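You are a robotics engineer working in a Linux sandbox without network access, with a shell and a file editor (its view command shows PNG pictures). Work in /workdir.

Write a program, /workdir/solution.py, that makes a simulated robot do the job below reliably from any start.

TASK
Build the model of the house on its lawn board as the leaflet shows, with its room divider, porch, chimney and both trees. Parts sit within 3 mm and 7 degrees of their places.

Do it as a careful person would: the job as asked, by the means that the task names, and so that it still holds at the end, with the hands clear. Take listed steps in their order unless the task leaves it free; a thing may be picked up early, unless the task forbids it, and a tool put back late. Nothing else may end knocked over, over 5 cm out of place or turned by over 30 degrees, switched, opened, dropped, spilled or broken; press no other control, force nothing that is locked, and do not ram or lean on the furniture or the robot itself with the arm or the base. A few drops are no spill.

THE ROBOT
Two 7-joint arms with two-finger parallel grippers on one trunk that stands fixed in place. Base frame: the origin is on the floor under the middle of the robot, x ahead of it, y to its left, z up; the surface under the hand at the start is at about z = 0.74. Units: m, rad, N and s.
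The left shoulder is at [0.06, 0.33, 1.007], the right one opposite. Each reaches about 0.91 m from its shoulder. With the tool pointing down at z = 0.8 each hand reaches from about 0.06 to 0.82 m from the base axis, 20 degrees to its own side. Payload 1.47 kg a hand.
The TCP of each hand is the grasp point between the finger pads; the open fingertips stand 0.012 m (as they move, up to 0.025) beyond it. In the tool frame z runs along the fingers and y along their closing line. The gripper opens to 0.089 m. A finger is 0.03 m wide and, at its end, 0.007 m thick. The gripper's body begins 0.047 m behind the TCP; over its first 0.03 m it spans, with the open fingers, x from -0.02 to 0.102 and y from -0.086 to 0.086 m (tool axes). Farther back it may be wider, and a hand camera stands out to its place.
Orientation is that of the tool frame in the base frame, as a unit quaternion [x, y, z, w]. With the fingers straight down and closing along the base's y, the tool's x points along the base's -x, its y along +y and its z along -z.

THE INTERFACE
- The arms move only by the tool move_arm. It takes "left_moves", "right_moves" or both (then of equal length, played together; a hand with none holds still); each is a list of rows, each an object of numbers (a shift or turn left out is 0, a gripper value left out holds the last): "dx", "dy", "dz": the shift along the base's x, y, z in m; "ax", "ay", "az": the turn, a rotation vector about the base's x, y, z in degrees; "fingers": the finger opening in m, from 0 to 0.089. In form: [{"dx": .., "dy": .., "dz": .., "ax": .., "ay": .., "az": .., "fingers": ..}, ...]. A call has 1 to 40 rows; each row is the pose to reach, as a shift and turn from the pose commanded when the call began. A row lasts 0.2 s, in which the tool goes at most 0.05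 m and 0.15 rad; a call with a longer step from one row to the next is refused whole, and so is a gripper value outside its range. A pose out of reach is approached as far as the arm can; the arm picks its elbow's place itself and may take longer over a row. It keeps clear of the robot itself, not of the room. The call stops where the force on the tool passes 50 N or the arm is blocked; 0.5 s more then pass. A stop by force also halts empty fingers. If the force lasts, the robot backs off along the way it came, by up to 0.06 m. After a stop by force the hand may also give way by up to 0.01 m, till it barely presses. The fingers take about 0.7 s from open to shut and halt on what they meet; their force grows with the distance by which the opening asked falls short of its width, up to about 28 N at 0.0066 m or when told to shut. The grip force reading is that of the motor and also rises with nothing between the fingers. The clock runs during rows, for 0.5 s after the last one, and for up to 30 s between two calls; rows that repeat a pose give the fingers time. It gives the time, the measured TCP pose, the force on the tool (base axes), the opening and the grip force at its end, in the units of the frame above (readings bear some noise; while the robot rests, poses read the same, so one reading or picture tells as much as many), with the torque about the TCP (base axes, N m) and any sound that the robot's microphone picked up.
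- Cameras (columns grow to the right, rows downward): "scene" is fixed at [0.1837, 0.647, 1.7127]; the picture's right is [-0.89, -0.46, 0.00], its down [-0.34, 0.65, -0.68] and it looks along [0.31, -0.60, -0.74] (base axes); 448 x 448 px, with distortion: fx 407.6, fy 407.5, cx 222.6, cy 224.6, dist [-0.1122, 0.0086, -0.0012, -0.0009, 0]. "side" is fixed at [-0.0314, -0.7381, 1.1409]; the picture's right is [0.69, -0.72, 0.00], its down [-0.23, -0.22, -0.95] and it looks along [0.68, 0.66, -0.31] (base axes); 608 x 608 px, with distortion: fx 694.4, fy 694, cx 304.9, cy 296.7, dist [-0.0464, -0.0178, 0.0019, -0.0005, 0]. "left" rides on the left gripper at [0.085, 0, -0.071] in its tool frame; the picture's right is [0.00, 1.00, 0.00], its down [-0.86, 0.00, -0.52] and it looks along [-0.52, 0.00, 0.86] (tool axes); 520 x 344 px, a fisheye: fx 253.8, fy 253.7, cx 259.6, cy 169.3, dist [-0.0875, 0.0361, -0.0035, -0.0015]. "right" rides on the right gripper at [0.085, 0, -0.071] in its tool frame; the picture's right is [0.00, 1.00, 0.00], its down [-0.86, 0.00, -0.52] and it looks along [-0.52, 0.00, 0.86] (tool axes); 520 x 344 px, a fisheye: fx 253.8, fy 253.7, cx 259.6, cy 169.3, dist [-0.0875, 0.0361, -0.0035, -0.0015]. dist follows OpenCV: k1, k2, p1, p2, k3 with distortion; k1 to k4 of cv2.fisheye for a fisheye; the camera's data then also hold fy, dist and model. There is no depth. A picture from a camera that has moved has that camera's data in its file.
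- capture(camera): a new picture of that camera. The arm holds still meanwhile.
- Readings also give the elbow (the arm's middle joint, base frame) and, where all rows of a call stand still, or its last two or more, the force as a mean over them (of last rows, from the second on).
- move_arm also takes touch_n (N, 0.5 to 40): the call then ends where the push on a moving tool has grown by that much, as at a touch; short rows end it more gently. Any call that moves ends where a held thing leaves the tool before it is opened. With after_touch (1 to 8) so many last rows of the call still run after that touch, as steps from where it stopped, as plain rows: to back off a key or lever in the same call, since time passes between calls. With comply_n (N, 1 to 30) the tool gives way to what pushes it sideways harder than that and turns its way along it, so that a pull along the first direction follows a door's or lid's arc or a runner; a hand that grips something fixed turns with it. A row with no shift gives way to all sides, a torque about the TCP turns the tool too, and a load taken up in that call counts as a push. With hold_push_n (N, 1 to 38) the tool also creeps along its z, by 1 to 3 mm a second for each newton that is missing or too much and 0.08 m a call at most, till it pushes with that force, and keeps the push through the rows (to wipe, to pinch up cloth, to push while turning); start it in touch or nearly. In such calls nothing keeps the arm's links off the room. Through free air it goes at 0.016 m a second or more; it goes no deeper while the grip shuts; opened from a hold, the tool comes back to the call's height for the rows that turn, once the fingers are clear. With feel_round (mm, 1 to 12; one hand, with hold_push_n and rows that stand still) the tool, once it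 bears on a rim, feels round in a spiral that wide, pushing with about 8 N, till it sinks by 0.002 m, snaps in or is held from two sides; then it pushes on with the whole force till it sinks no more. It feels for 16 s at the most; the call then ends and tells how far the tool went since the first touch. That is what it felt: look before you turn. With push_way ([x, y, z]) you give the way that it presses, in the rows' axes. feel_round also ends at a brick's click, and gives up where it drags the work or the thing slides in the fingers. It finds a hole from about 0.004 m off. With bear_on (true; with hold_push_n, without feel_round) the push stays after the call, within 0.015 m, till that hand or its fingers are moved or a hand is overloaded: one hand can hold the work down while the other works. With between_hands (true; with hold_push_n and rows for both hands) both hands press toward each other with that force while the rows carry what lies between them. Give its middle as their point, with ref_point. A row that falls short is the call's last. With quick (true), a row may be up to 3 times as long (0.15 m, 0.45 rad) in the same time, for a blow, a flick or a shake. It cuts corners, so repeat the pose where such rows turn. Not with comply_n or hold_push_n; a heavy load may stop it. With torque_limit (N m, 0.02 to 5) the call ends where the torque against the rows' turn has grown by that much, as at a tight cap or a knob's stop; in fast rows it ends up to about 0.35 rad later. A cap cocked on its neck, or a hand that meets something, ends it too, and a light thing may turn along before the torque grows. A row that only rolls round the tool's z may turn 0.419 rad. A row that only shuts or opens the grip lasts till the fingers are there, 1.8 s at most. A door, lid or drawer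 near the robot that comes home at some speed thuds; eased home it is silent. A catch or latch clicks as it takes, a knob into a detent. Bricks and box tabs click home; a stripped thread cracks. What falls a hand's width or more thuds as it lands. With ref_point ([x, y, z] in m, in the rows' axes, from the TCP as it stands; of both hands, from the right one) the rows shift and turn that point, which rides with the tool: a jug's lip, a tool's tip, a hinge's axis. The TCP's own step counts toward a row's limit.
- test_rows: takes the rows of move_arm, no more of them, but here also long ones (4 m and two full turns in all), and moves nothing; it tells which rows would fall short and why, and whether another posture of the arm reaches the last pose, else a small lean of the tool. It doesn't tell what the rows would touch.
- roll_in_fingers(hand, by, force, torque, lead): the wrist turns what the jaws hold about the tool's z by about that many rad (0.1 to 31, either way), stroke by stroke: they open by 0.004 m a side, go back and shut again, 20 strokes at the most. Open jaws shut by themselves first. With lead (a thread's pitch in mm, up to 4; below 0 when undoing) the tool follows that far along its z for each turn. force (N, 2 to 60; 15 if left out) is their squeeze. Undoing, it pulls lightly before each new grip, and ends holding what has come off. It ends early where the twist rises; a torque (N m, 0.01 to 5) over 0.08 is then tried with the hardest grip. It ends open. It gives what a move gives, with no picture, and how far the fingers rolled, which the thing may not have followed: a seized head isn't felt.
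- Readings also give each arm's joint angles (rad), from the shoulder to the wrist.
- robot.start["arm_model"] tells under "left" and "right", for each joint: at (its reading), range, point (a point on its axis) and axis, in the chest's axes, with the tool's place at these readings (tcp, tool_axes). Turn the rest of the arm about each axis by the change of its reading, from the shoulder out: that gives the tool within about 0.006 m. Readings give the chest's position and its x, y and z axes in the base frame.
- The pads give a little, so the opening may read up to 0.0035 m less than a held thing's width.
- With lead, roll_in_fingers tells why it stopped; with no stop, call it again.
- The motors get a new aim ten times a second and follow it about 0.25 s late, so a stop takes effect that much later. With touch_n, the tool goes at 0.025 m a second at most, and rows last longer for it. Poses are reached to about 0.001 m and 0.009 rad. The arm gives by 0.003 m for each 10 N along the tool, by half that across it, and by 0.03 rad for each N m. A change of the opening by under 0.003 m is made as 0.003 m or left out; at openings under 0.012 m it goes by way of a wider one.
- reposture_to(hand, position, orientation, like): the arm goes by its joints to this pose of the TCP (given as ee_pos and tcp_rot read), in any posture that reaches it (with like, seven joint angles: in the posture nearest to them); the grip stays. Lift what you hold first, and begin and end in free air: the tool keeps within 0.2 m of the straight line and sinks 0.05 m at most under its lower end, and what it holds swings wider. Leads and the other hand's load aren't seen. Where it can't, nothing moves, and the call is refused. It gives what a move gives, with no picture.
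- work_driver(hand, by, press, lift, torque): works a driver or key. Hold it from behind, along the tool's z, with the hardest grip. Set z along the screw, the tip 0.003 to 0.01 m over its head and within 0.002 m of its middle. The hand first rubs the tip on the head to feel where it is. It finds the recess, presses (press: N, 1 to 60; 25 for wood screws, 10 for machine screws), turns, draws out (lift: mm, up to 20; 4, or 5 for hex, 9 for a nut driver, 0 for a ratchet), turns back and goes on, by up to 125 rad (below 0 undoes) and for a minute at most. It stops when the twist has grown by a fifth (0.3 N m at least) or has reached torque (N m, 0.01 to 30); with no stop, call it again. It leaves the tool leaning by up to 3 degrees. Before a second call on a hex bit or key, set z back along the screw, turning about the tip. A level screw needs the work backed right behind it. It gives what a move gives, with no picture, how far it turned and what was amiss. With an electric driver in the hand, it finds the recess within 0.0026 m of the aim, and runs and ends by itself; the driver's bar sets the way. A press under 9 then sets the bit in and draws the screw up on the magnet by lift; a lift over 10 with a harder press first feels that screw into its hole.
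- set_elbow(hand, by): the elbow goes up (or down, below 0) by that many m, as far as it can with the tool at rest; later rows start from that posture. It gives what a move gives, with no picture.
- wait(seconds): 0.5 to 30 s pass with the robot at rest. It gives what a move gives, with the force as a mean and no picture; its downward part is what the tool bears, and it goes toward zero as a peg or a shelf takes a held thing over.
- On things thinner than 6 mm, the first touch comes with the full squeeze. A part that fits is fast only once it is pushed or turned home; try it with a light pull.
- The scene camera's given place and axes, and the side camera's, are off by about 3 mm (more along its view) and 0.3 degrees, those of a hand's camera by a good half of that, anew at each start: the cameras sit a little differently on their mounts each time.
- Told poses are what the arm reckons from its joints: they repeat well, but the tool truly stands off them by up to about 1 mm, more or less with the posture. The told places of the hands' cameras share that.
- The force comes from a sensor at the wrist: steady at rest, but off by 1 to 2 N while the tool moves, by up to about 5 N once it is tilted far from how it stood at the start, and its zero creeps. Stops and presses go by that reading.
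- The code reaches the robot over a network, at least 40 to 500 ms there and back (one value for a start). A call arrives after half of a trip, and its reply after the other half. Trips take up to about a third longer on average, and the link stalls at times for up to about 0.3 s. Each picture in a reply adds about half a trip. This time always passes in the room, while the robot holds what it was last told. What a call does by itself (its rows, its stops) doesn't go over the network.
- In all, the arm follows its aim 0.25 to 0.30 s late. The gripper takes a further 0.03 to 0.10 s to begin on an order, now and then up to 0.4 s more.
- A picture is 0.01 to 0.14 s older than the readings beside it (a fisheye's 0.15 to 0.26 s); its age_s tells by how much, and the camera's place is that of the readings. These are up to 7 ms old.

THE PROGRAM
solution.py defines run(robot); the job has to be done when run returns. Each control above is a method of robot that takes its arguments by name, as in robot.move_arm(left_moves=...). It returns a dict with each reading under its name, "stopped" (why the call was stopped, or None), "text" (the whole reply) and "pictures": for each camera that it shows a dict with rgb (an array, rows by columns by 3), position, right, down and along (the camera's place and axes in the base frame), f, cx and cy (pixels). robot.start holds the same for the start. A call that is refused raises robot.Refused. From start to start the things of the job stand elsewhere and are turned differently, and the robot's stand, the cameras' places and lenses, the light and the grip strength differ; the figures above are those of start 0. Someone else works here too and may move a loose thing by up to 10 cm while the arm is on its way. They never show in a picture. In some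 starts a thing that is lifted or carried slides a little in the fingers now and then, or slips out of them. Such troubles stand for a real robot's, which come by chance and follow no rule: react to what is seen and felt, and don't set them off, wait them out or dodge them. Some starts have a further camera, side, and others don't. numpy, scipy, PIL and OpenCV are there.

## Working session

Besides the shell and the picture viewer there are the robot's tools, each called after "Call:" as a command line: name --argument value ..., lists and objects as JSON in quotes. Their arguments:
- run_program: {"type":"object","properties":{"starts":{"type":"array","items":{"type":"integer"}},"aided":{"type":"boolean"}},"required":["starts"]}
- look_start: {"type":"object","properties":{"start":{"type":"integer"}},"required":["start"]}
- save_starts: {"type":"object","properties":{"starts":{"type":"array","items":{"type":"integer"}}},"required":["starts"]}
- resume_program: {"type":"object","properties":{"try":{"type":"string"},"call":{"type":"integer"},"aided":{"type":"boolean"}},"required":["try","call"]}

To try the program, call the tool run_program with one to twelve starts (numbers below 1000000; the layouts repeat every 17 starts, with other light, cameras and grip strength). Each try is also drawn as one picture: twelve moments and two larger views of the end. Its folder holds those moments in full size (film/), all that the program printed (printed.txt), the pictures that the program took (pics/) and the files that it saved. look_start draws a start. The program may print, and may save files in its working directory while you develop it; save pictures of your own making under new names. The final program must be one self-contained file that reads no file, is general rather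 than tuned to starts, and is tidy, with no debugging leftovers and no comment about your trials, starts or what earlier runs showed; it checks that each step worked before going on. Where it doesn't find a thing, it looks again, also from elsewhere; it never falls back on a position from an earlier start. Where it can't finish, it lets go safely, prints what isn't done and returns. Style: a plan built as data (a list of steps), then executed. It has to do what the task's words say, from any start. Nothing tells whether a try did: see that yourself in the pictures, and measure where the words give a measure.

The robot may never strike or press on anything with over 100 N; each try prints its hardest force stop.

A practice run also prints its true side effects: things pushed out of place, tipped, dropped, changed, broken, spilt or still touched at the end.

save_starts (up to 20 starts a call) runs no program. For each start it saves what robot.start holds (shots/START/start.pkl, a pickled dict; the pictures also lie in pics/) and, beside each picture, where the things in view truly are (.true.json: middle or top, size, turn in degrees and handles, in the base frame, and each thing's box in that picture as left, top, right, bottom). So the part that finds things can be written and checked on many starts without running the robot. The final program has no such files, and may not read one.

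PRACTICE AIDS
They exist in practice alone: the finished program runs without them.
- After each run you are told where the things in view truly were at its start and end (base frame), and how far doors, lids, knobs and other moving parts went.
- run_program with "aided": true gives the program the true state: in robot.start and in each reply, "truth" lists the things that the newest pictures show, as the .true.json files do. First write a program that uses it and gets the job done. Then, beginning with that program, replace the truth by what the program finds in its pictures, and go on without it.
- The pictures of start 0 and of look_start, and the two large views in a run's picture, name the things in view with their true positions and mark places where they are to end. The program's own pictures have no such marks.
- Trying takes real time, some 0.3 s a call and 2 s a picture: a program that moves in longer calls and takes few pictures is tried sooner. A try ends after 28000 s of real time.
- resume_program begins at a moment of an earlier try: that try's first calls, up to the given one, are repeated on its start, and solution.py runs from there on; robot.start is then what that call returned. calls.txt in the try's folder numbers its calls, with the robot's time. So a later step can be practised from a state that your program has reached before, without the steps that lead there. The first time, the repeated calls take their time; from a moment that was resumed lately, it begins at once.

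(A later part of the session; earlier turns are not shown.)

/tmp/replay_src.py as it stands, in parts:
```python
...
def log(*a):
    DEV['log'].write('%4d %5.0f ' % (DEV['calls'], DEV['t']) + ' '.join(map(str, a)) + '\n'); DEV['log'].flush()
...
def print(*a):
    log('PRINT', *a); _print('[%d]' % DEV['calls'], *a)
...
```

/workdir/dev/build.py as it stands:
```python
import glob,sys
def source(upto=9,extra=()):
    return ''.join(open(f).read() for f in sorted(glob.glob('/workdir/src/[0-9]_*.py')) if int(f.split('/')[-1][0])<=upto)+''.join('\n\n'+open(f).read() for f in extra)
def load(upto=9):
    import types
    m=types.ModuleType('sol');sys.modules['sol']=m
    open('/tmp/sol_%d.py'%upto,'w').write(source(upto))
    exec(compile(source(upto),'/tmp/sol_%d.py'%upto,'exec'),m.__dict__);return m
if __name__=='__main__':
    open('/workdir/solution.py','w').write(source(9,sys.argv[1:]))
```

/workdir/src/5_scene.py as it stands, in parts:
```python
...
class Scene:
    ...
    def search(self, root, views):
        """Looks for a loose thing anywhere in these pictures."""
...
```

Call:
run_program --starts '[0,2,6,8,10,11]' --aided true

```text
start 0: the program ran to its end; ended at 910 s after 598 calls; force stops 0; side effects: none; picture: runs/011_start0/film.png
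truly, at the start (base frame, m): room divider middle [0.603, 0.296, 0.784], turned -92.0 degrees; doorway wall middle [0.647, 0.295, 0.788], turned -92.0 degrees; window wall middle [0.691, 0.293, 0.788], turned -92.0 degrees; gable wall middle [0.735, 0.291, 0.806], turned -92.0 degrees; gable wall middle [0.779, 0.289, 0.806], turned -92.0 degrees; model door middle [0.482, -0.214, 0.777], turned -90.0 degrees; porch column middle [0.482, -0.27, 0.782], turned -90.0 degrees; porch column middle [0.482, -0.326, 0.782], turned -90.0 degrees; model fir middle [0.441, -0.135, 0.755], turned -34.0 degrees; model maple middle [0.464, -0.421, 0.772], turned 47.0 degrees; model chimney middle [0.538, -0.326, 0.818], turned -90.0 degrees; porch canopy middle [0.476, 0.026, 0.745], turned -96.0 degrees; model roof middle [0.682, -0.34, 0.771], turned 111.0 degrees; small parts holder middle [0.51, -0.27, 0.749], turned -90.0 degrees; lawn board middle [0.63, 0.0, 0.75], turned -90.0 degrees
truly, at the end (base frame, m): room divider middle [0.655, 0.035, 0.786], turned -180.0 degrees; doorway wall middle [0.604, 0.0, 0.79], turned -90.0 degrees; window wall middle [0.706, 0.0, 0.79], turned -90.0 degrees; gable wall middle [0.655, -0.081, 0.808], turned 180.0 degrees; gable wall middle [0.655, 0.081, 0.808], turned 180.0 degrees; model door middle [0.604, 0.0, 0.779], turned -90.0 degrees; porch column middle [0.576, 0.028, 0.784], turned -90.0 degrees; porch column middle [0.576, -0.028, 0.784], turned -30.0 degrees; model fir middle [0.575, 0.121, 0.795], turned 77.0 degrees; model maple middle [0.575, -0.122, 0.784], turned 86.0 degrees; model chimney middle [0.683, -0.05, 0.82], turned -90.0 degrees; porch canopy middle [0.576, 0.0, 0.813], turned -90.0 degrees; model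 roof middle [0.655, 0.0, 0.847], turned -90.0 degrees; small parts holder middle [0.51, -0.27, 0.749], turned -90.0 degrees
[537] fir: the right hand was stopped: stopped in row 9 (right hand): the held thing left the tool; the commanded pose is now the measured one
[558] fir: the fingers met something
[598] The house is built.

start 2: the program ran to its end; ended at 707 s after 502 calls; force stops 0; side effects: none; picture: runs/011_start2/film.png
truly, at the start (base frame, m): room divider middle [0.629, 0.394, 0.784], turned -120.0 degrees; doorway wall middle [0.667, 0.372, 0.788], turned -120.0 degrees; window wall middle [0.705, 0.35, 0.788], turned -120.0 degrees; gable wall middle [0.743, 0.328, 0.806], turned -120.0 degrees; gable wall middle [0.781, 0.306, 0.806], turned -120.0 degrees; model door middle [0.544, -0.145, 0.777], turned -89.0 degrees; porch column middle [0.544, -0.201, 0.782], turned -89.0 degrees; porch column middle [0.545, -0.257, 0.782], turned -89.0 degrees; model fir middle [0.521, -0.03, 0.765], turned 173.0 degrees; model maple middle [0.515, -0.39, 0.772], turned 32.0 degrees; model chimney middle [0.601, -0.257, 0.818], turned -89.0 degrees; porch canopy middle [0.52, -0.038, 0.745], turned -116.0 degrees; model roof middle [0.739, -0.332, 0.771], turned -100.0 degrees; small parts holder middle [0.572, -0.201, 0.749], turned -89.0 degrees; lawn board middle [0.68, 0.05, 0.75], turned -90.0 degrees; wall holder middle [0.705, 0.35, 0.749], turned -120.0 degrees
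truly, at the end (base frame, m): room divider middle [0.706, 0.085, 0.786], turned 180.0 degrees; doorway wall middle [0.654, 0.05, 0.79], turned -90.0 degrees; window wall middle [0.761, 0.05, 0.79], turned 90.0 degrees; gable wall middle [0.706, -0.031, 0.808], turned -180.0 degrees; gable wall middle [0.705, 0.131, 0.808], turned 180.0 degrees; model door middle [0.655, 0.05, 0.779], turned -90.0 degrees; porch column middle [0.656, 0.081, 0.86], turned -90.0 degrees; porch column middle [0.545, -0.257, 0.782], turned -89.0 degrees; model fir middle [0.521, -0.03, 0.765], turned 173.0 degrees; model maple middle [0.515, -0.39, 0.772], turned 32.0 degrees; model chimney middle [0.601, -0.257, 0.818], turned -89.0 degrees; porch canopy middle [0.52, -0.038, 0.745], turned -116.0 degrees; model roof middle [0.739, -0.332, 0.771], turned -100.0 degrees; lawn board middle [0.681, 0.05, 0.75], turned -90.0 degrees; small parts holder middle [0.572, -0.201, 0.749], turned -89.0 degrees
[355] column: it does not go home
[419] column: something is in its way
[487] column: something is in its way
[487] column: it can't be carried there
[502] column: there is no place to put the column
[502] column: there is no place to put the column
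[502] column: there is no place to put the column
[502] column: there is no place to put the column
[502] column: there is no place to put the column
[502] Stopped, because the column could not be done. Not done: build column, build column, build canopy, build roof, build chimney, push_back board, build maple, build fir, inspect

start 6: the program ran to its end; ended at 1103 s after 917 calls; force stops 0; side effects: none; picture: runs/011_start6/film.png
truly, at the start (base frame, m): room divider middle [0.485, 0.236, 0.784], turned -91.0 degrees; doorway wall middle [0.529, 0.235, 0.788], turned -91.0 degrees; window wall middle [0.573, 0.234, 0.788], turned -91.0 degrees; gable wall middle [0.617, 0.233, 0.806], turned -91.0 degrees; gable wall middle [0.661, 0.232, 0.806], turned -91.0 degrees; model door middle [0.454, -0.279, 0.777], turned -91.0 degrees; porch column middle [0.453, -0.335, 0.782], turned -91.0 degrees; porch column middle [0.451, -0.391, 0.782], turned -91.0 degrees; model fir middle [0.428, -0.043, 0.755], turned -114.0 degrees; model maple middle [0.548, -0.488, 0.772], turned -69.0 degrees; model chimney middle [0.507, -0.392, 0.818], turned -91.0 degrees; porch canopy middle [0.472, 0.035, 0.745], turned 23.0 degrees; model roof middle [0.676, -0.332, 0.771], turned -166.0 degrees; small parts holder middle [0.481, -0.335, 0.749], turned -91.0 degrees; lawn board middle [0.63, -0.05, 0.75], turned -90.0 degrees; wall holder middle [0.573, 0.234, 0.749], turned -91.0 degrees
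truly, at the end (base frame, m): room divider middle [0.656, -0.015, 0.786], turned 180.0 degrees; doorway wall middle [0.605, -0.05, 0.79], turned -90.0 degrees; window wall middle [0.706, -0.05, 0.79], turned -90.0 degrees; gable wall middle [0.656, -0.131, 0.808], turned 180.0 degrees; gable wall middle [0.655, 0.031, 0.808], turned 180.0 degrees; model door middle [0.604, -0.05, 0.779], turned -90.0 degrees; porch column middle [0.553, -0.019, 0.765], turned -87.0 degrees; porch column middle [0.451, -0.389, 0.782], turned -92.0 degrees; model fir middle [0.428, -0.043, 0.755], turned -114.0 degrees; model maple middle [0.548, -0.488, 0.772], turned -69.0 degrees; model chimney middle [0.507, -0.391, 0.818], turned -92.0 degrees; porch canopy middle [0.472, 0.035, 0.745], turned 23.0 degrees; model roof middle [0.676, -0.332, 0.771], turned -166.0 degrees; wall holder middle [0.573, 0.234, 0.749], turned -91.0 degrees; small parts holder middle [0.48, -0.334, 0.749], turned -92.0 degrees; lawn board middle [0.63, -0.05, 0.75], turned -90.0 degrees
[357] column: it does not go home
[445] column: it does not go home
[536] column: it does not go home
[606] column: it had to be put back
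[708] column: it does not go home
[815] column: it does not go home
[902] column: it does not go home
[902] column: it can't be carried there
[917] column: there is no place to put the column
[917] column: there is no place to put the column
[917] column: there is no place to put the column
[917] column: there is no place to put the column
[917] Stopped, because the column could not be done. Not done: build column, build column, build canopy, build roof, build chimney, push_back board, build maple, build fir, inspect

start 8: the program ran to its end; ended at 878 s after 682 calls; force stops 0; side effects: none; picture: runs/011_start8/film.png
truly, at the start (base frame, m): room divider middle [0.503, 0.373, 0.784], turned -97.0 degrees; doorway wall middle [0.547, 0.368, 0.788], turned -97.0 degrees; window wall middle [0.59, 0.363, 0.788], turned -97.0 degrees; gable wall middle [0.634, 0.358, 0.806], turned -97.0 degrees; gable wall middle [0.678, 0.353, 0.806], turned -97.0 degrees; model door middle [0.422, -0.154, 0.777], turned -87.0 degrees; porch column middle [0.425, -0.21, 0.782], turned -87.0 degrees; porch column middle [0.428, -0.265, 0.782], turned -87.0 degrees; model fir middle [0.384, 0.068, 0.755], turned 165.0 degrees; model maple middle [0.481, -0.207, 0.782], turned -87.0 degrees; model chimney middle [0.484, -0.263, 0.818], turned -87.0 degrees; porch canopy middle [0.428, -0.05, 0.745], turned -98.0 degrees; model roof middle [0.621, -0.23, 0.771], turned -85.0 degrees; small parts holder middle [0.453, -0.208, 0.749], turned -87.0 degrees; lawn board middle [0.58, 0.05, 0.75], turned -90.0 degrees; wall holder middle [0.59, 0.363, 0.749], turned -97.0 degrees
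truly, at the end (base frame, m): room divider middle [0.605, 0.085, 0.786], turned 180.0 degrees; doorway wall middle [0.554, 0.05, 0.79], turned -90.0 degrees; window wall middle [0.656, 0.05, 0.79], turned -90.0 degrees; gable wall middle [0.605, -0.031, 0.808], turned 180.0 degrees; gable wall middle [0.605, 0.131, 0.808], turned 180.0 degrees; model door middle [0.554, 0.05, 0.779], turned -90.0 degrees; porch column middle [0.526, 0.078, 0.784], turned -92.0 degrees; porch column middle [0.526, 0.022, 0.784], turned -60.0 degrees; model fir middle [0.525, 0.172, 0.795], turned 99.0 degrees; model maple middle [0.525, -0.072, 0.784], turned -76.0 degrees; model chimney middle [0.633, 0.0, 0.82], turned -90.0 degrees; porch canopy middle [0.526, 0.051, 0.813], turned -90.0 degrees; model roof middle [0.605, 0.052, 0.847], turned -90.0 degrees; wall holder middle [0.59, 0.363, 0.749], turned -97.0 degrees; small parts holder middle [0.452, -0.208, 0.749], turned -87.0 degrees
[352] column: it does not go home
[682] The house is built.

start 10: the program ran to its end; ended at 268 s after 182 calls; force stops 0; side effects: none; picture: runs/011_start10/film.png
truly, at the start (base frame, m): room divider middle [0.605, 0.295, 0.784], turned -123.0 degrees; doorway wall middle [0.641, 0.27, 0.788], turned -123.0 degrees; window wall middle [0.678, 0.246, 0.788], turned -123.0 degrees; gable wall middle [0.715, 0.222, 0.806], turned -123.0 degrees; gable wall middle [0.751, 0.198, 0.806], turned -123.0 degrees; model door middle [0.414, -0.276, 0.777], turned -95.0 degrees; porch column middle [0.409, -0.332, 0.782], turned -95.0 degrees; porch column middle [0.404, -0.388, 0.782], turned -95.0 degrees; model fir middle [0.438, 0.017, 0.755], turned 47.0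 degrees; model maple middle [0.491, -0.493, 0.772], turned -89.0 degrees; model chimney middle [0.46, -0.393, 0.818], turned -95.0 degrees; porch canopy middle [0.406, -0.072, 0.745], turned -4.0 degrees; model roof middle [0.635, -0.349, 0.771], turned 58.0 degrees; small parts holder middle [0.437, -0.335, 0.749], turned -95.0 degrees; lawn board middle [0.58, -0.05, 0.75], turned -90.0 degrees; leaflet middle [0.907, -0.317, 0.873], turned -98.0 degrees
truly, at the end (base frame, m): room divider middle [0.605, -0.015, 0.786], turned 180.0 degrees; doorway wall middle [0.554, -0.051, 0.79], turned -90.0 degrees; window wall middle [0.678, 0.246, 0.788], turned -123.0 degrees; gable wall middle [0.715, 0.222, 0.806], turned -123.0 degrees; gable wall middle [0.751, 0.198, 0.806], turned -123.0 degrees; model door middle [0.554, -0.05, 0.779], turned -90.0 degrees; porch column middle [0.409, -0.332, 0.782], turned -95.0 degrees; porch column middle [0.404, -0.388, 0.782], turned -95.0 degrees; model fir middle [0.438, 0.017, 0.755], turned 47.0 degrees; model maple middle [0.491, -0.493, 0.772], turned -89.0 degrees; model chimney middle [0.46, -0.393, 0.818], turned -95.0 degrees; porch canopy middle [0.406, -0.072, 0.745], turned -4.0 degrees; model roof middle [0.635, -0.349, 0.771], turned 58.0 degrees; wall holder middle [0.678, 0.246, 0.749], turned -123.0 degrees; lawn board middle [0.58, -0.05, 0.75], turned -90.0 degrees; small parts holder middle [0.437, -0.335, 0.749], turned -95.0 degrees
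[140] window wall: the arm can't follow the path
[148] window wall: the arm can't follow the path
[156] window wall: the arm can't follow the path
[164] window wall: the arm can't follow the path
[172] window wall: the arm can't follow the path
[180] window wall: the arm can't follow the path
[182] Stopped, because the window wall could not be done. Not done: build window wall, build gable, build gable, push_back rack, build column, build column, build canopy, build roof, build chimney, push_back board, build maple, build fir, inspect

start 11: the program ran to its end; ended at 816 s after 619 calls; force stops 0; side effects: none; picture: runs/011_start11/film.png
truly, at the start (base frame, m): room divider middle [0.407, 0.376, 0.784], turned -90.0 degrees; doorway wall middle [0.451, 0.377, 0.788], turned -90.0 degrees; window wall middle [0.495, 0.377, 0.788], turned -90.0 degrees; gable wall middle [0.539, 0.377, 0.806], turned -90.0 degrees; gable wall middle [0.583, 0.377, 0.806], turned -90.0 degrees; model door middle [0.385, -0.148, 0.777], turned -95.0 degrees; porch column middle [0.381, -0.204, 0.782], turned -95.0 degrees; porch column middle [0.376, -0.26, 0.782], turned -95.0 degrees; model fir middle [0.368, 0.062, 0.755], turned 90.0 degrees; model maple middle [0.411, -0.361, 0.772], turned 59.0 degrees; model chimney middle [0.432, -0.264, 0.818], turned -95.0 degrees; porch canopy middle [0.358, -0.031, 0.745], turned -84.0 degrees; model roof middle [0.565, -0.231, 0.771], turned -101.0 degrees; lawn board middle [0.53, 0.05, 0.75], turned -90.0 degrees; wall holder middle [0.495, 0.377, 0.749], turned -90.0 degrees; small parts holder middle [0.408, -0.206, 0.749], turned -95.0 degrees
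truly, at the end (base frame, m): room divider middle [0.556, 0.085, 0.786], turned 180.0 degrees; doorway wall middle [0.505, 0.05, 0.79], turned -90.0 degrees; window wall middle [0.607, 0.05, 0.79], turned -90.0 degrees; gable wall middle [0.556, -0.031, 0.808], turned 180.0 degrees; gable wall middle [0.556, 0.131, 0.808], turned 180.0 degrees; model door middle [0.504, 0.05, 0.779], turned -90.0 degrees; porch column middle [0.45, 0.073, 0.765], turned -74.0 degrees; porch column middle [0.376, -0.258, 0.782], turned -95.0 degrees; model fir middle [0.368, 0.062, 0.755], turned 90.0 degrees; model maple middle [0.411, -0.361, 0.772], turned 59.0 degrees; model chimney middle [0.431, -0.263, 0.818], turned -95.0 degrees; porch canopy middle [0.358, -0.031, 0.745], turned -84.0 degrees; model roof middle [0.565, -0.231, 0.771], turned -101.0 degrees; leaflet middle [0.884, -0.252, 0.873], turned -107.0 degrees; lawn board middle [0.53, 0.05, 0.75], turned -90.0 degrees; wall holder middle [0.495, 0.377, 0.749], turned -90.0 degrees
[385] column: it does not go home
[474] column: it does not go home
[557] column: it does not go home
[557] column: it can't be carried there
[581] column: the fingers closed on 0.0 mm
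[592] column: the fingers closed on 0.0 mm
[599] column: it has moved
[610] column: the fingers closed on 0.0 mm
[617] column: it has moved
[619] Stopped, because the column could not be done. Not done: build column, build column, build canopy, build roof, build chimney, push_back board, build maple, build fir, inspect
```

```bash
cd /workdir; for s in 0 2 6 8 10 11; do tail -1 runs/011_start$s/log.txt; stat -c %y runs/011_start$s/log.txt; done; awk '/STEP 10/{f=1} f' runs/011_start6/log.txt | grep -v " fit " | sed -n '8,50p' | cut -c1-170
```

```text
 598   910 END real 862 cpu 112
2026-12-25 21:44:58.877316820 +0000
 502   707 END real 718 cpu 115
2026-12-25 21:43:10.841312264 +0000
 917  1103 END real 1255 cpu 229
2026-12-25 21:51:30.773333350 +0000
 682   878 END real 931 cpu 147
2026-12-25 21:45:59.293319369 +0000
 182   268 END real 242 cpu 39
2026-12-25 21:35:07.977291897 +0000
 619   816 END real 906 cpu 195
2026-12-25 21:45:34.337318316 +0000
 269   377   move r by [ -0.1   2.3 -10. ] err [ 0.4 -1.  -0.4 -0.1  0.1 -0.1] F [0.1, -0.4, -0.6] w20.8 
 270   379   move r by [ -0.4   1.  -34.6] err [ 0.   0.2  0.  -0.1  0.1 -0.1] F [-0.1, 0.1, 0.2] w20.8 5
 271   381   grip r 0 w9.9 F [-0.1, 0.0, 0.3]
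 272   382   move r by [ 0.  0. 15.] err [0.2 0.  0.6 0.  0.  0. ] F [0.1, 0.5, -0.2] w9.9 
 273   386   move r by [122.4 310.9  45.4] err [ 0.5  0.5  0.   0.3 -0.3  0.1] F [-0.1, 0.1, 0.0] w9.9 
 275   389   move l by [ 196.7 -305.1  -45.1] err [ 0.9 -0.2  0.  -0.1  0.2 -0.2] F [0.7, 0.0, 0.6] w88.8 
 277   389  sight 0.65 column on board [-27.1 -53.4  50.1] lean [-0.1 -0.6] yaw -0.3 true[-1.7  2.7  0.1] t1
 278   392   move r by [0.1 0.9 0. ] err [ 1.5 -1.1  0.3 -0.1  0.4  0.1] F [-0.4, -0.4, -0.3] w9.9 
 279   393   move r by [-1.1  1.2 -0.3] err [-0.6  0.2  0.1  0.  -0.1 -0. ] F [0.2, -0.2, -0.2] w9.9 
 280   394   move r by [ 0.5 -0.2 -0.1] err [-0.4  0.1  0.1 -0.   0.1  0. ] F [0.1, -0.2, -0.3] w9.9 
 281   395   move r by [ 0.5 -0.1 -0.1] err [ 0.3 -0.6 -0.1  0.   0.   0. ] F [0.3, -0.1, -0.4] w9.9 
 282   398   move r by [  0.    0.  -46.1] err [ 0.2  0.3 -0.4  0.  -0.   0.1] F [0.2, 0.2, 0.0] w9.9 5
 284   398  sight 0.55 column on board [-28.4 -65.9   5.4] lean [-0.3 11.4] yaw 0.7 true[-7.2  2.1  1.9] t0
 285   401   move r by [ 0.4 -0.7 -0.1] err [ 0.1 -1.   0.4 -0.3  0.1 -0.4] F [0.2, -0.3, 0.0] w9.9 
 286   402   move r by [-0.   1.2 -0.4] err [ 0.2  0.3 -0.8  0.   0.   0. ] F [0.2, -0.4, -0.2] w9.9 
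 287   404    text move_arm stopped in row 8 (right hand): the force on the tool changed by as much as was asked; the commanded pose now lies on the row's line, as far al
 287   404   move r by [  0.    0.  -13.2] err [ 0.2  0.4 10.2  0.   0.   0. ] F [0.4, -0.7, 0.4] w9.9 7
 289   404  sight 0.52 column on board [-29.3 -54.2   0.5] lean [-0.1  0.6] yaw -0.5 true[-8.   2.1  0.3] t11
 290   407   move r by [0.  0.  5.5] err [ 0.6 -0.8 -0.4 -0.1  0.1 -0. ] F [0.3, -0.4, -0.8] w9.9 
 292   407  sight 0.56 column on board [-29.  -54.1   6.3] lean [-0.6  1. ] yaw -0.3 true[-7.6  2.1  1. ] t11
 293   410   move r by [-0.8 -1.6 -2.3] err [ 0.6 -1.6  0.3  0.3 -0.2  0.2] F [0.4, -0.5, -0.3] w9.9 
 294   411   move r by [-0.8  1.3 -0.3] err [-0.4 -0.4  0.3  0.   0.   0. ] F [0.7, -0.7, -0.4] w9.9 
 295   412   move r by [ 0.4  0.4 -0.3] err [ 0.5  0.5 -0.7 -0.1 -0.  -0. ] F [0.5, -0.6, -0.3] w9.9 
 296   413   move r by [-0.5 -0.3  0.7] err [-0.1 -0.6  0.5  0.1  0.   0. ] F [0.6, -0.6, -0.6] w9.9 
 297   415    text move_arm stopped in row 7 (right hand): the force on the tool changed by as much as was asked; the commanded pose now lies on the row's line, as far al
 297   415   move r by [  0.    0.  -14.5] err [-0.2  0.1 11.1  0.  -0.1 -0. ] F [0.9, -0.5, -0.1] w9.9 7
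 299   415  sight 0.53 column on board [-28.3 -52.9   4.1] lean [0.1 0.6] yaw 0.2 true[-6.3  2.2  3.8] t12
 300   418   move r by [0.  0.  1.9] err [ 0.9 -0.8  0.2 -0.1  0.  -0. ] F [0.2, -0.9, -1.1] w9.9 
 302   418  sight 0.68 column on board [-28.3 -54.7   6.4] lean [-0.1  2.2] yaw 0.3 true[-6.7  2.2  4. ] t12
 303   421   move r by [-1.4 -1.4 -2.4] err [ 0.7 -0.7  0.  -0.1 -0.3 -0.3] F [0.7, -0.3, 0.1] w9.9 
 304   422   move r by [-1.   0.9 -0. ] err [-0.4  0.1  0.2 -0.   0.1  0.1] F [0.6, -0.7, -0.5] w9.9 
 305   423   move r by [ 0.5 -0.1 -0.2] err [-0.4  0.2  0.2  0.   0.  -0.1] F [0.6, -0.5, -0.7] w9.9 
 306   424   move r by [ 0.4 -0.2 -0.2] err [ 0.5 -0.3  0.   0.1 -0.   0.1] F [-0.2, -0.2, 1.1] w9.9 
 307   426    text move_arm stopped in row 5 (right hand): the force on the tool changed by as much as was asked; the commanded pose now lies on the row's line, as far al
 307   426   move r by [  0.   0. -14.] err [ 0.2 -0.2 14.  -0.2  0.1 -0. ] F [0.9, -0.4, 0.1] w9.9 7
 309   426  sight 0.66 column on board [-27.  -54.1   4.6] lean [-0.4  0.4] yaw -0.1 true[-6.2  2.3  4.2] t15
 310   429   move r by [0.  0.  1.4] err [ 0.6 -0.6 -0.4 -0.1  0.1 -0. ] F [0.7, -0.7, -1.1] w9.9 
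 312   429  sight 0.67 column on board [-27.4 -53.4   5.7] lean [-0.4 -0.1] yaw -0.1 true[-6.2  1.5  4.5] t15
 313   432   move r by [-0.5  1.3 -1.7] err [ 1.  -1.2  0.8 -0.1  0.2  0.4] F [0.6, -1.3, 0.9] w9.9 
 314   433   move r by [-0.9  1.2 -0.8] err [ 0.4 -0.6  0.8 -0.1 -0.1 -0.1] F [1.4, -1.9, 1.8] w9.9 
 315   434   move r by [-0.5  0.7 -0.8] err [ 0.2 -0.3  0.8  0.  -0.1 -0. ] F [1.2, -2.6, 3.2] w9.9 
 316   435   move r by [-0.3  0.3 -0.8] err [0.1 0.3 0.8 0.  0.  0. ] F [0.7, -2.9, 4.7] w9.9 
 317   436    text move_arm stopped in row 5 (right hand): the force on the tool changed by as much as was asked; the commanded pose now lies on the row's line, as far al
```

View /workdir/runs/011_start0/film.png

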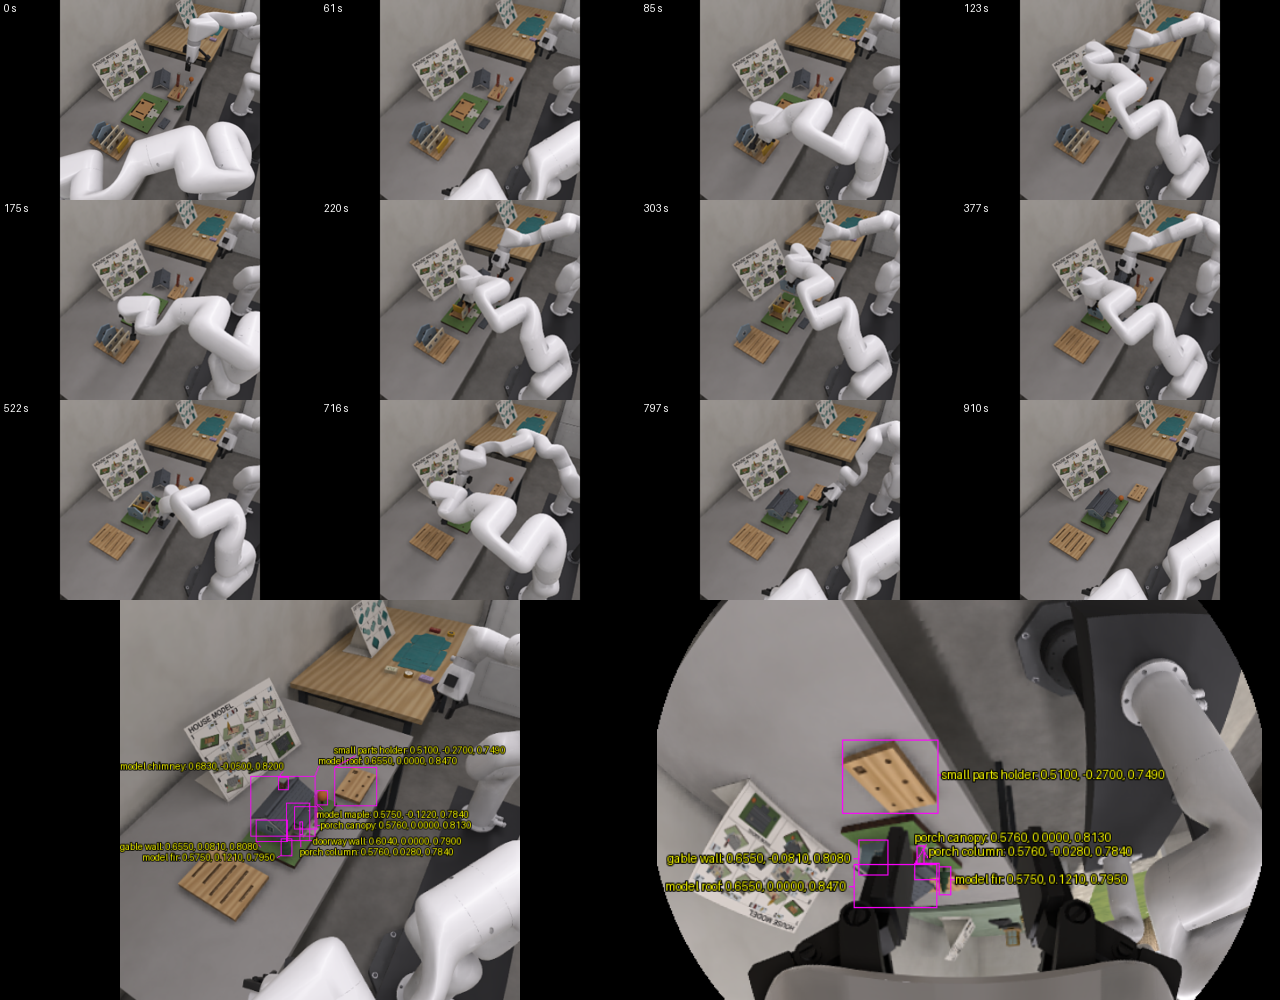

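```bash
cd /workdir; cat > dev/sights.py <<'EOF'
# sights.py RUN: per take, the agreement and the error against the truth at each sight
import sys,glob,re,numpy as np
for d in sorted(glob.glob('/workdir/runs/%03d_start%s'%(int(sys.argv[1].split('.')[0]),sys.argv[1].split('.')[1] if '.' in sys.argv[1] else '*'))):
    print('==',d.split('/')[-1]);line=''
    for l in open(d+'/log.txt'):
        if ' TAKE ' in l:
            if line and (len(sys.argv)<3 or re.search(sys.argv[2],line[:22])): print(line[:330])
            m=re.search(r'(\d+) +\d+ TAKE (.*) (left|right) tilt (\S+)',l);line='%s %s %s %s:'%(m[1],m[2][:7],m[3][0],m[4])
        m=re.search(r'sight (\S+) .* on \w+ \[(.*?)\] lean \[(.*?)\] yaw \S+ (true\[(.*?)\] t(\d+))?',l)
        if m:
            lean=np.hypot(*map(float,m[3].split()));e=np.array(list(map(float,m[5].split()))) if m[5] else None
            line+=' %s/%s/%.0f:%s'%(m[1][1:],'%.1f'%np.linalg.norm(e) if m[5] else '?',lean,m[6])
        if 'as much as' in l: line+=' T'
        if 'PRINT' in l: line+=' !'
    if (len(sys.argv)<3 or re.search(sys.argv[2],line[:22])): print(line[:330])
EOF
python3 dev/sights.py 11.0; python3 dev/sights.py 11.8;  python3 dev/sights.py 11.2; python3 dev/sights.py 11.11
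```

```text
== 011_start0
20 divider l 0/0: .88/1.1/1:0
33 divider l 1/0: .89/2.1/0:0 .78/1.8/1:0 .89/2.6/0:0 .95/2.1/0:0
66 door r 0/0: .72/2.2/2:1 .65/3.1/1:2 .48/2.8/1:3 .87/1.9/0:0
101 doorway l 0/0: .91/0.6/0:0 .85/1.2/0:0 .88/0.8/0:0 .88/1.6/0:0 .92/1.5/0:0 .96/1.2/0:0
145 window  l 30/30: .89/0.4/0:0 .84/1.1/0:0 .86/1.4/0:0 .96/1.2/0:0 .96/0.6/0:0
178 gable l 11/10: .95/2.2/0:0 .91/1.8/0:0 .85/1.7/0:0 .92/1.6/0:0 .93/1.6/0:0
217 gable l 0/0: .90/1.6/1:0 .91/2.4/0:0 .84/2.0/0:0 .85/2.0/0:0 .88/2.1/1:0
269 column r 0/0: .64/2.4/1:0 .31/2.2/1:1 .60/2.5/0:0 .55/2.5/0:0
302 column r 20/20: .69/3.3/1:1 .56/2.2/1:0 .30/2.7/0:0 .56/2.8/1:0
337 canopy l 8/10: .87/2.8/0:1 .86/3.1/0:1 .85/3.2/1:1 .88/3.1/1:0 .93/2.5/1:0
379 roof r 10/10: .86/2.3/1:1 .87/1.9/0:0 T .86/1.9/2:2 .87/1.2/2:2 .89/1.9/0:0 .90/0.8/0:0
427 chimney r 10/10: .86/2.4/0:0 .86/2.5/0:1 .70/1.5/1:0 T .65/2.0/0:2 .67/2.4/0:2 T .68/1.2/1:2 .69/1.5/1:2 T .66/2.1/1:2 .70/1.7/1:2 .45/1.5/0:1 .82/2.1/1:0
491 maple r 1/0: .76/1.8/1:1 .64/2.3/1:0 .52/1.9/1:1 .94/1.6/2:0
524 fir r 51/50: !
550 fir r 50/50: T !
560 fir r 51/50: .89/1.5/1:1 .75/1.3/0:1 .77/1.0/0:1 .86/0.5/0:0 !
== 011_start8
21 divider l 1/0: .89/2.0/0:0 .86/2.6/0:0 .88/2.4/0:0 .95/2.3/1:0
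54 door r 0/0: .84/1.6/0:1 .76/1.7/1:1 .65/2.0/1:0 .89/1.3/1:0
87 doorway l 0/0: .91/2.2/0:0 .90/1.8/0:0 .90/2.0/0:0 .92/2.3/0:0 .92/2.0/0:0 .95/1.9/0:0
134 window  l 0/0: .96/1.3/1:2 .93/0.9/1:1 .85/1.5/0:0 .95/1.0/1:0 .97/1.8/0:0
176 gable l 0/0: .93/2.4/1:1 .93/2.3/0:0 .88/2.4/0:0 .91/2.6/0:0 .93/2.1/0:0
213 gable l 0/0: .94/1.8/1:1 .93/2.0/0:0 .86/2.1/0:0 .86/1.9/0:1 .91/1.9/0:0
255 column r 0/0: .72/2.4/1:0 .59/7.3/11:1 T .63/7.5/1:11 .55/6.3/1:11 T .61/7.4/2:11 .66/7.3/2:11 T .70/7.5/0:13 .58/9.4/3:13 T .65/8.7/1:16 .69/7.9/2:16 T .72/8.2/0:14 .71/8.3/0:14 T .66/7.6/0:14 .56/8.3/0:14 T .74/7.8/1:14 .59/6.5/6:14 T .57/4.3/2:8 .61/4.7/1:8 ! .67/3.2/5:7 .52/3.3/1:2 .58/3.4/1:3 .63/3.5/1:3 T .64/3.5/1:2 .
422 column r 10/10: .84/1.4/1:1 .76/2.3/0:0 T .69/1.7/0:1 .72/2.7/0:1 T .62/2.6/0:1 .67/2.2/0:1 T .71/3.0/0:1 .73/1.3/0:0
475 canopy r 6/0: .90/2.6/1:1 .89/2.9/0:1 .90/2.4/1:0 .90/2.4/0:0 .93/3.0/1:0
515 roof r 10/10: .89/1.3/1:1 .86/1.9/0:0 .87/1.6/0:0 .91/1.8/0:0
549 chimney r 10/10: .83/3.1/1:1 .85/2.6/0:1 .75/2.3/1:0 T .74/0.9/0:1 .73/1.7/1:1 T .70/1.7/1:0 .68/1.9/0:0 T .49/2.3/2:1 .92/2.5/0:0
610 maple r 1/0: .75/2.7/2:1 .59/1.8/0:1 .64/2.6/1:1 .90/2.2/1:0
644 fir l 41/60: .81/2.9/1:1 .73/2.4/0:1 T .67/2.3/1:1 .96/2.8/1:0 !
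== 011_start2
21 divider l 10/10: .93/1.2/1:0 .85/1.2/0:0 .83/2.2/1:0 .92/1.2/0:0
54 door l 10/10: .84/1.4/0:1 .85/1.1/0:1 .85/0.8/0:1 .90/0.8/1:0
89 doorway l 0/0: .93/1.8/1:0 .88/1.7/0:0 .88/2.0/0:0 .89/2.1/0:0 .92/2.6/0:0 .93/2.2/0:0
129 window  l 30/30: .91/1.7/0:0 .91/1.5/0:0 .84/1.7/0:1 .95/1.5/0:0 .99/1.7/0:0
171 gable l 20/20: .95/2.2/0:0 .91/2.3/0:1 .82/2.4/0:1 .88/2.1/0:0 .95/1.7/0:0
210 gable l 20/20: .94/1.6/0:0 .93/2.6/0:0 .89/1.8/0:1 .87/2.2/0:0 .90/1.8/0:0
252 column r 10/10: .59/1.1/0:1 .44/1.0/1:1 .40/5.0/12:1 .55/5.2/12:1 T .46/6.7/1:11 .42/5.4/1:11 T .42/6.4/0:10 .47/6.1/2:10 T .38/5.9/1:7 .32/4.9/0:7 T .41/6.6/1:7 .37/10.6/1:7 T .48/10.1/1:7 .38/8.6/3:7 T .49/8.2/1:4 .40/14.4/1:4 T .22/14.1/2:5 .52/15.9/2:5 ! .51/20.5/3:3 T .52/21.5/5:1 T .58/22.2/1:5 T .55/23.2/0:5 T .50/22.
== 011_start11
20 divider l 0/0: .89/1.7/1:1 .88/2.0/0:0 T .91/2.5/1:1 .93/1.2/0:0
53 door r 0/0: .83/1.9/0:1 .74/2.3/2:1 .56/2.5/1:1 .88/2.0/0:0
88 doorway l 0/0: .92/0.8/1:0 .91/1.2/1:1 .90/1.2/0:1 .92/1.4/0:1 .92/1.0/0:0 .94/0.7/0:0
131 window  l 10/10: .94/1.9/0:0 .93/2.1/0:0 .85/2.1/0:0 T .92/2.3/0:0 .86/1.9/0:0 .93/2.2/0:0 .95/2.4/0:0
178 gable l 0/0: .92/2.0/0:0 .94/1.7/0:0 .90/2.5/0:0 T .81/1.4/0:0 .86/1.7/1:1 .94/1.9/1:1 .85/1.9/1:1 .94/1.9/0:0 .95/1.7/0:0
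240 gable l 0/0: .91/1.9/0:0 .91/1.7/0:0 .85/2.1/0:0 T .87/1.4/1:0 .88/1.6/1:0 .85/2.0/0:0 .93/2.0/0:0
290 column r 0/0: .75/1.4/1:0 .35/6.8/13:0 T .51/10.5/9:13 .69/10.7/9:13 T .47/9.3/1:18 .53/9.5/2:18 T .52/9.6/1:16 .43/10.2/1:16 T .54/10.0/0:16 .54/9.4/1:16 T .48/9.6/1:15 .40/9.5/1:15 T .45/8.4/1:16 .44/7.0/4:16 T .48/7.1/0:12 .54/7.5/0:12 T .45/8.3/0:13 .54/6.8/2:13 ! .71/4.1/4:11 .49/4.5/0:6 T .58/4.7/1:7 .55/6.1/3:7 T .63/
572 column r 38/40: !
583 column r 38/40: !
594 column r 35/40: !
601 column r 35/40: !
612 column r 36/40: ! !
```

```bash
cd /workdir; grep -E "sight.*(column|fir|maple)" runs/011_start0/log.txt | cut -c1-120; awk '/STEP 17/{f=1} f' runs/011_start0/log.txt | sed -n '1,42p' | cut -c1-190; cat dev/mont.py
```

```text
 285   433  sight 0.64 column on board [-27.8 -54.9  50.7] lean [-0.5 -0.5] yaw -0.2 true[-2.3  0.6 -0.2] t0
 292   442  sight 0.31 column on board [-28.  -54.8   2.6] lean [ 0.5 -0.5] yaw 0.1 true[-2.1  0.5  0.3] t1
 298   451  sight 0.60 column on board [-28.2 -54.5  -8. ] lean [ 0.4 -0.3] yaw 0.1 true[-2.4  0.6  0.5] t0
 302   456  sight 0.55 column on board [-28.1 -54.   -7.9] lean [-0.2 -0.4] yaw -0.1 true[-2.3  0.8  0.3] t0
 319   484  sight 0.69 column on board [ 27.5 -53.6  41.8] lean [ 0.7 -0.4] yaw 60.2 true[-3.1  0.9 -0.6] t1
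 326   493  sight 0.56 column on board [ 27.9 -54.2   3.9] lean [-0.4 -0.4] yaw 60.2 true[-1.7  1.2 -0.7] t0
 333   503  sight 0.30 column on board [ 28.2 -53.6  -7.4] lean [-0.2 -0.4] yaw 60.2 true[-2.6  0.6  0.3] t0
 337   509  sight 0.56 column on board [ 28.1 -54.1  -7.7] lean [ 0.1 -0.5] yaw 59.9 true[-2.7  0.9 -0.1] t0
 508   760  sight 0.76 maple on board [119.2 -58.1  40.9] lean [-0.2  0.5] yaw -15.0 true[-0.6 -1.4  1. ] t1
 513   767  sight 0.64 maple on board [122.7 -55.5   3.4] lean [0.2 0.5] yaw -15.0 true[-0.8 -1.7  1.4] t0
 520   777  sight 0.52 maple on board [121.  -55.4  -7.1] lean [-0.2 -0.5] yaw -15.1 true[-0.9 -1.3  1. ] t1
 524   782  sight 0.94 maple on board [120.7 -54.8  -7. ] lean [1.5 0.2] yaw -14.8 true[-0.4 -1.5  0.2] t0
 576   873  sight 0.89 fir on board [-120.8  -56.    60.7] lean [0.3 0.6] yaw 59.4 true[ 0.4 -0.8  1.2] t1
 583   884  sight 0.75 fir on board [-122.6  -56.8    4.9] lean [0.1 0.1] yaw 60.0 true[-0.2 -0.5  1.2] t1
 590   894  sight 0.77 fir on board [-122.2  -56.    -7.7] lean [ 0.1 -0.4] yaw 59.9 true[-0.1 -0.3  0.9] t1
 594   900  sight 0.86 fir on board [-122.3  -56.5   -7.7] lean [-0.1 -0.2] yaw 60.3 true[-0.4  0.2  0.3] t0
 524   782 STEP 17 build fir real 766 cpu 102
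 524   782 TAKE fir right tilt 51/50 stretch 0.36/0.89 hold [-14.    0.   42.7] to [575.4 120.2 752.9]
 525   785   move l by [ 0.   0.  25.1] err [ 0.2 -0.9  0.5 -0.   0.  -0. ] F [0.2, 0.3, -0.6] w88.7 
 526   787   repo l [ 300.   500.  1018.7] err [ 0.1  0.2 -0.5 -0.  -0.2  0.1] like [-0.9 -0.5  0.   2.4  0.4  1.5  0.9] got [-0.9 -0.5  0.   2.4  0.4  1.5  0.9]
 527   789   move r by [  0.    0.  146.4] err [ 0.4  0.2  0.1 -0.1 -0.   0. ] F [-0.2, -0.4, 0.4] w52.1 
 528   791   repo r [ 417.3 -166.7  998.7] err [-0.4 -0.4 -0.2 -0.1 -0.1  0.2] like [ 0.2 -0.7  0.   2.8  1.1  0.6 -1.6] got [ 0.3 -0.7 -0.   2.8  1.1  0.6 -1.6]
 529   791   fit [529] fir [ 1.7 -0.  -0.5 -0.6  0.3  0.3] [76 80] c0.79 true[-1.4 -0.4 -1. ] t101
 530   795   move r by [   0.8    0.6 -201.5] err [ 1.1  0.1  1.4 -0.1 -0.  -0.1] F [-0.6, -0.4, 0.3] w48.1 
 531   795   fit [531] fir [-0.5 -0.9 -0.7  0.2  0.1 -0.1] [165 172] c0.92 true[-1.9 -1.3 -1.8] t101
 533   797   move r by [ 5.7  6.4 -7.6] err [ 1.   1.3 -0.  -0.1  0.3 -0.1] F [-0.5, -0.4, 0.4] w48.1 
 534   799   move r by [ 13.5  21.3 -22.4] err [-0.5 -0.1 -0.1  0.1 -0.2 -0.1] F [-0.3, -0.5, 0.4] w48.1 5
 535   800   grip r 0 w33.6 F [-0.7, -0.9, 1.5]
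 536   802   move r by [ 0.  0. 15.] err [ 0.4 -0.2 -0.8 -0.1 -0.  -0.1] F [-0.3, -0.6, 0.1] w33.6 
 537   805    text move_arm stopped in row 9 (right hand): the held thing left the tool; the commanded pose is now the measured one
 537   805   move r by [126.2 265.8  84. ] err [ -90.8 -188.3  -58.5   66.7   33.8  -56.5] F [-0.3, -0.5, 0.3] w0.0 
 537   805 PRINT fir: the right hand was stopped: stopped in row 9 (right hand): the held thing left the tool; the commanded pose is now the measured one
 538   806   grip r 0.012 w12.0 F [0.0, -0.6, 0.5]
 539   808   move r by [ -1.2 -10.9  27.9] err [-0.7 -0.5 -0.7  0.   0.   0. ] F [-0.5, -0.3, 0.4] w12.0 
 540   810   move r by [  0.    0.  163.9] err [ 0.5  0.6  0.8  0.1 -0.1 -0. ] F [0.0, -0.4, 0.4] w12.0 
 541   813   repo r [ 300.  -500.  1018.7] err [-0.4 -0.3  0.1  0.  -0.1 -0.1] like [-0.9 -0.5  0.   2.4  0.4  1.5  0.9] got [-0.9 -0.5 -0.   2.4  0.4  1.5  0.9]
 542   818   repo l [ 420.   380.  1018.7] err [ 0.9  0.  -0.4  0.1  0.1  0. ] like [-0.1 -0.4  0.   2.3  0.   1.3 -2.8] got [-0.1 -0.4 -0.   2.3 -0.   1.3 -2.7]
 543   819   move l by [-0.9  0.   0.4] err [ 0.  -0.6  0.7  0.1  0.1  0.1] F [0.4, 0.3, -0.8] w88.7 
 545   822   move l by [199.7 -19.7  -0.7] err [-1.4  0.7 -0.1  0.1 -0.3  0.1] F [0.3, 0.0, -0.3] w88.7 
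 547   825   move l by [   1.3 -261.1    0.3] err [-0.4 -0.8 -0.2 -0.1  0.2 -0.3] F [0.5, 0.1, -0.7] w88.7 
 549   828   move l by [-199.7    0.6    0.1] err [ 0.4 -0.3 -0.4 -0.1  0.1 -0.1] F [0.4, 0.3, -0.8] w88.7 
 550   828   fit [544, 546, 548, 550] fir [-0.4 -2.9 -6.3 -0.5  0.1 -0.1] [122 127] c0.72 true[0.3 3.2 2.8] t101
 550   828  search fir True [464.3 -64.8 757.8] tilt 100 1.2s
 550   828 TAKE fir right tilt 50/50 stretch 0.46/0.89 hold [-10.1   0.   39.5] to [575.4 120.2 752.9]
 551   835   repo l [ 300.   500.  1018.7] err [ 0.2 -0.1  0.1 -0.  -0.1 -0.1] like [-0.9 -0.5  0.   2.4  0.4  1.5  0.9] got [-0.9 -0.5 -0.   2.4  0.4  1.5  0.9]
 552   839   repo r [453.  -96.5 998.7] err [ 0.   0.3 -0.2 -0.1 -0.2 -0.2] like [ 0.3 -0.3  0.   2.5  1.2  0.7 -1.8] got [ 0.3 -0.3  0.   2.5  1.2  0.7 -1.8]
 553   839   fit [553] fir [-2.4 -3.6 -1.1 -1.   0.2  0.6] [66 70] c0.81 true[-1.7 -0.7  2.4] t101
 554   842   move r by [   0.8    0.6 -201. ] err [ 1.   0.9  1.1 -0.1  0.   0. ] F [-0.5, -0.5, 0.4] w48.1 
 555   842   fit [555] fir [-0.2 -0.9 -3.   1.2  0.1  0.2] [171 185] c0.91 true[-1.8 -1.5 -1.3] t101
 557   844   move r by [  1.    2.5 -11.1] err [ 1.2  0.7  0.6 -0.1  0.4 -0.1] F [-0.3, -0.5, 0.4] w48.1 
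 558   846    text move_arm stopped in row 8 (right hand): the force on the tool changed by as much as was asked; the commanded pose now lies on the row's line, as far along as the tool got
 558   846   move r by [  7.3  25.  -22.8] err [-1.1 -1.8  2.3 -0.2 -0.2 -0.1] F [-0.9, -0.7, 1.9] w48.1 5
 558   846 PRINT fir: the fingers met something
 559   848   grip r 0.0601 w60.0 F [-0.3, -0.6, 0.5]
 560   849   move r by [ -7.4 -21.9  19.1] err [-0.3 -0.  -0.  -0.   0.  -0.1] F [-0.2, -0.5, 0.4] w60.0 
 560   849 TAKE fir right tilt 51/50 stretch 0.46/0.89 hold [-17.2   0.   38.9] to [575.4 120.2 752.9]
 561   852   move r by [  0.    0.  213.3] err [ 1.  -0.4  0.4 -0.  -0.1  0.1] F [0.0, -0.5, 0.2] w60.0 
 562   853   repo r [ 451.4 -102.1  998.7] err [-0.   0.2 -0.8 -0.2 -0.2 -0.1] like [ 0.3 -0.3  0.   2.5  1.2  0.8 -1.8] got [ 0.3 -0.3  0.   2.5  1.2  0.7 -1.8]
import cv2,numpy as np,sys
def mont(files,out,cols,scale=1.0):
    ims=[cv2.imread(f) if isinstance(f,str) else f for f in files]
    ims=[cv2.resize(i,None,fx=scale,fy=scale,interpolation=cv2.INTER_CUBIC if scale>1 else cv2.INTER_AREA) for i in ims if i is not None]
    h=max(i.shape[0] for i in ims);w=max(i.shape[1] for i in ims)
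    rows=(len(ims)+cols-1)//cols
    M=np.zeros((rows*h,cols*w,3),np.uint8)
    for k,i in enumerate(ims):
        M[k//cols*h:k//cols*h+i.shape[0],k%cols*w:k%cols*w+i.shape[1]]=i
    cv2.imwrite(out,M)
if __name__=='__main__':
    mont(sys.argv[4:],sys.argv[1],int(sys.argv[2]),float(sys.argv[3]))
```

```bash
cd /workdir/dev; python3 replay.py 11.0 own=1 show=284,285,291,292,318,319,325,326 name=column pad=28 size=380 | tail -1
```

```text
(no output)
```

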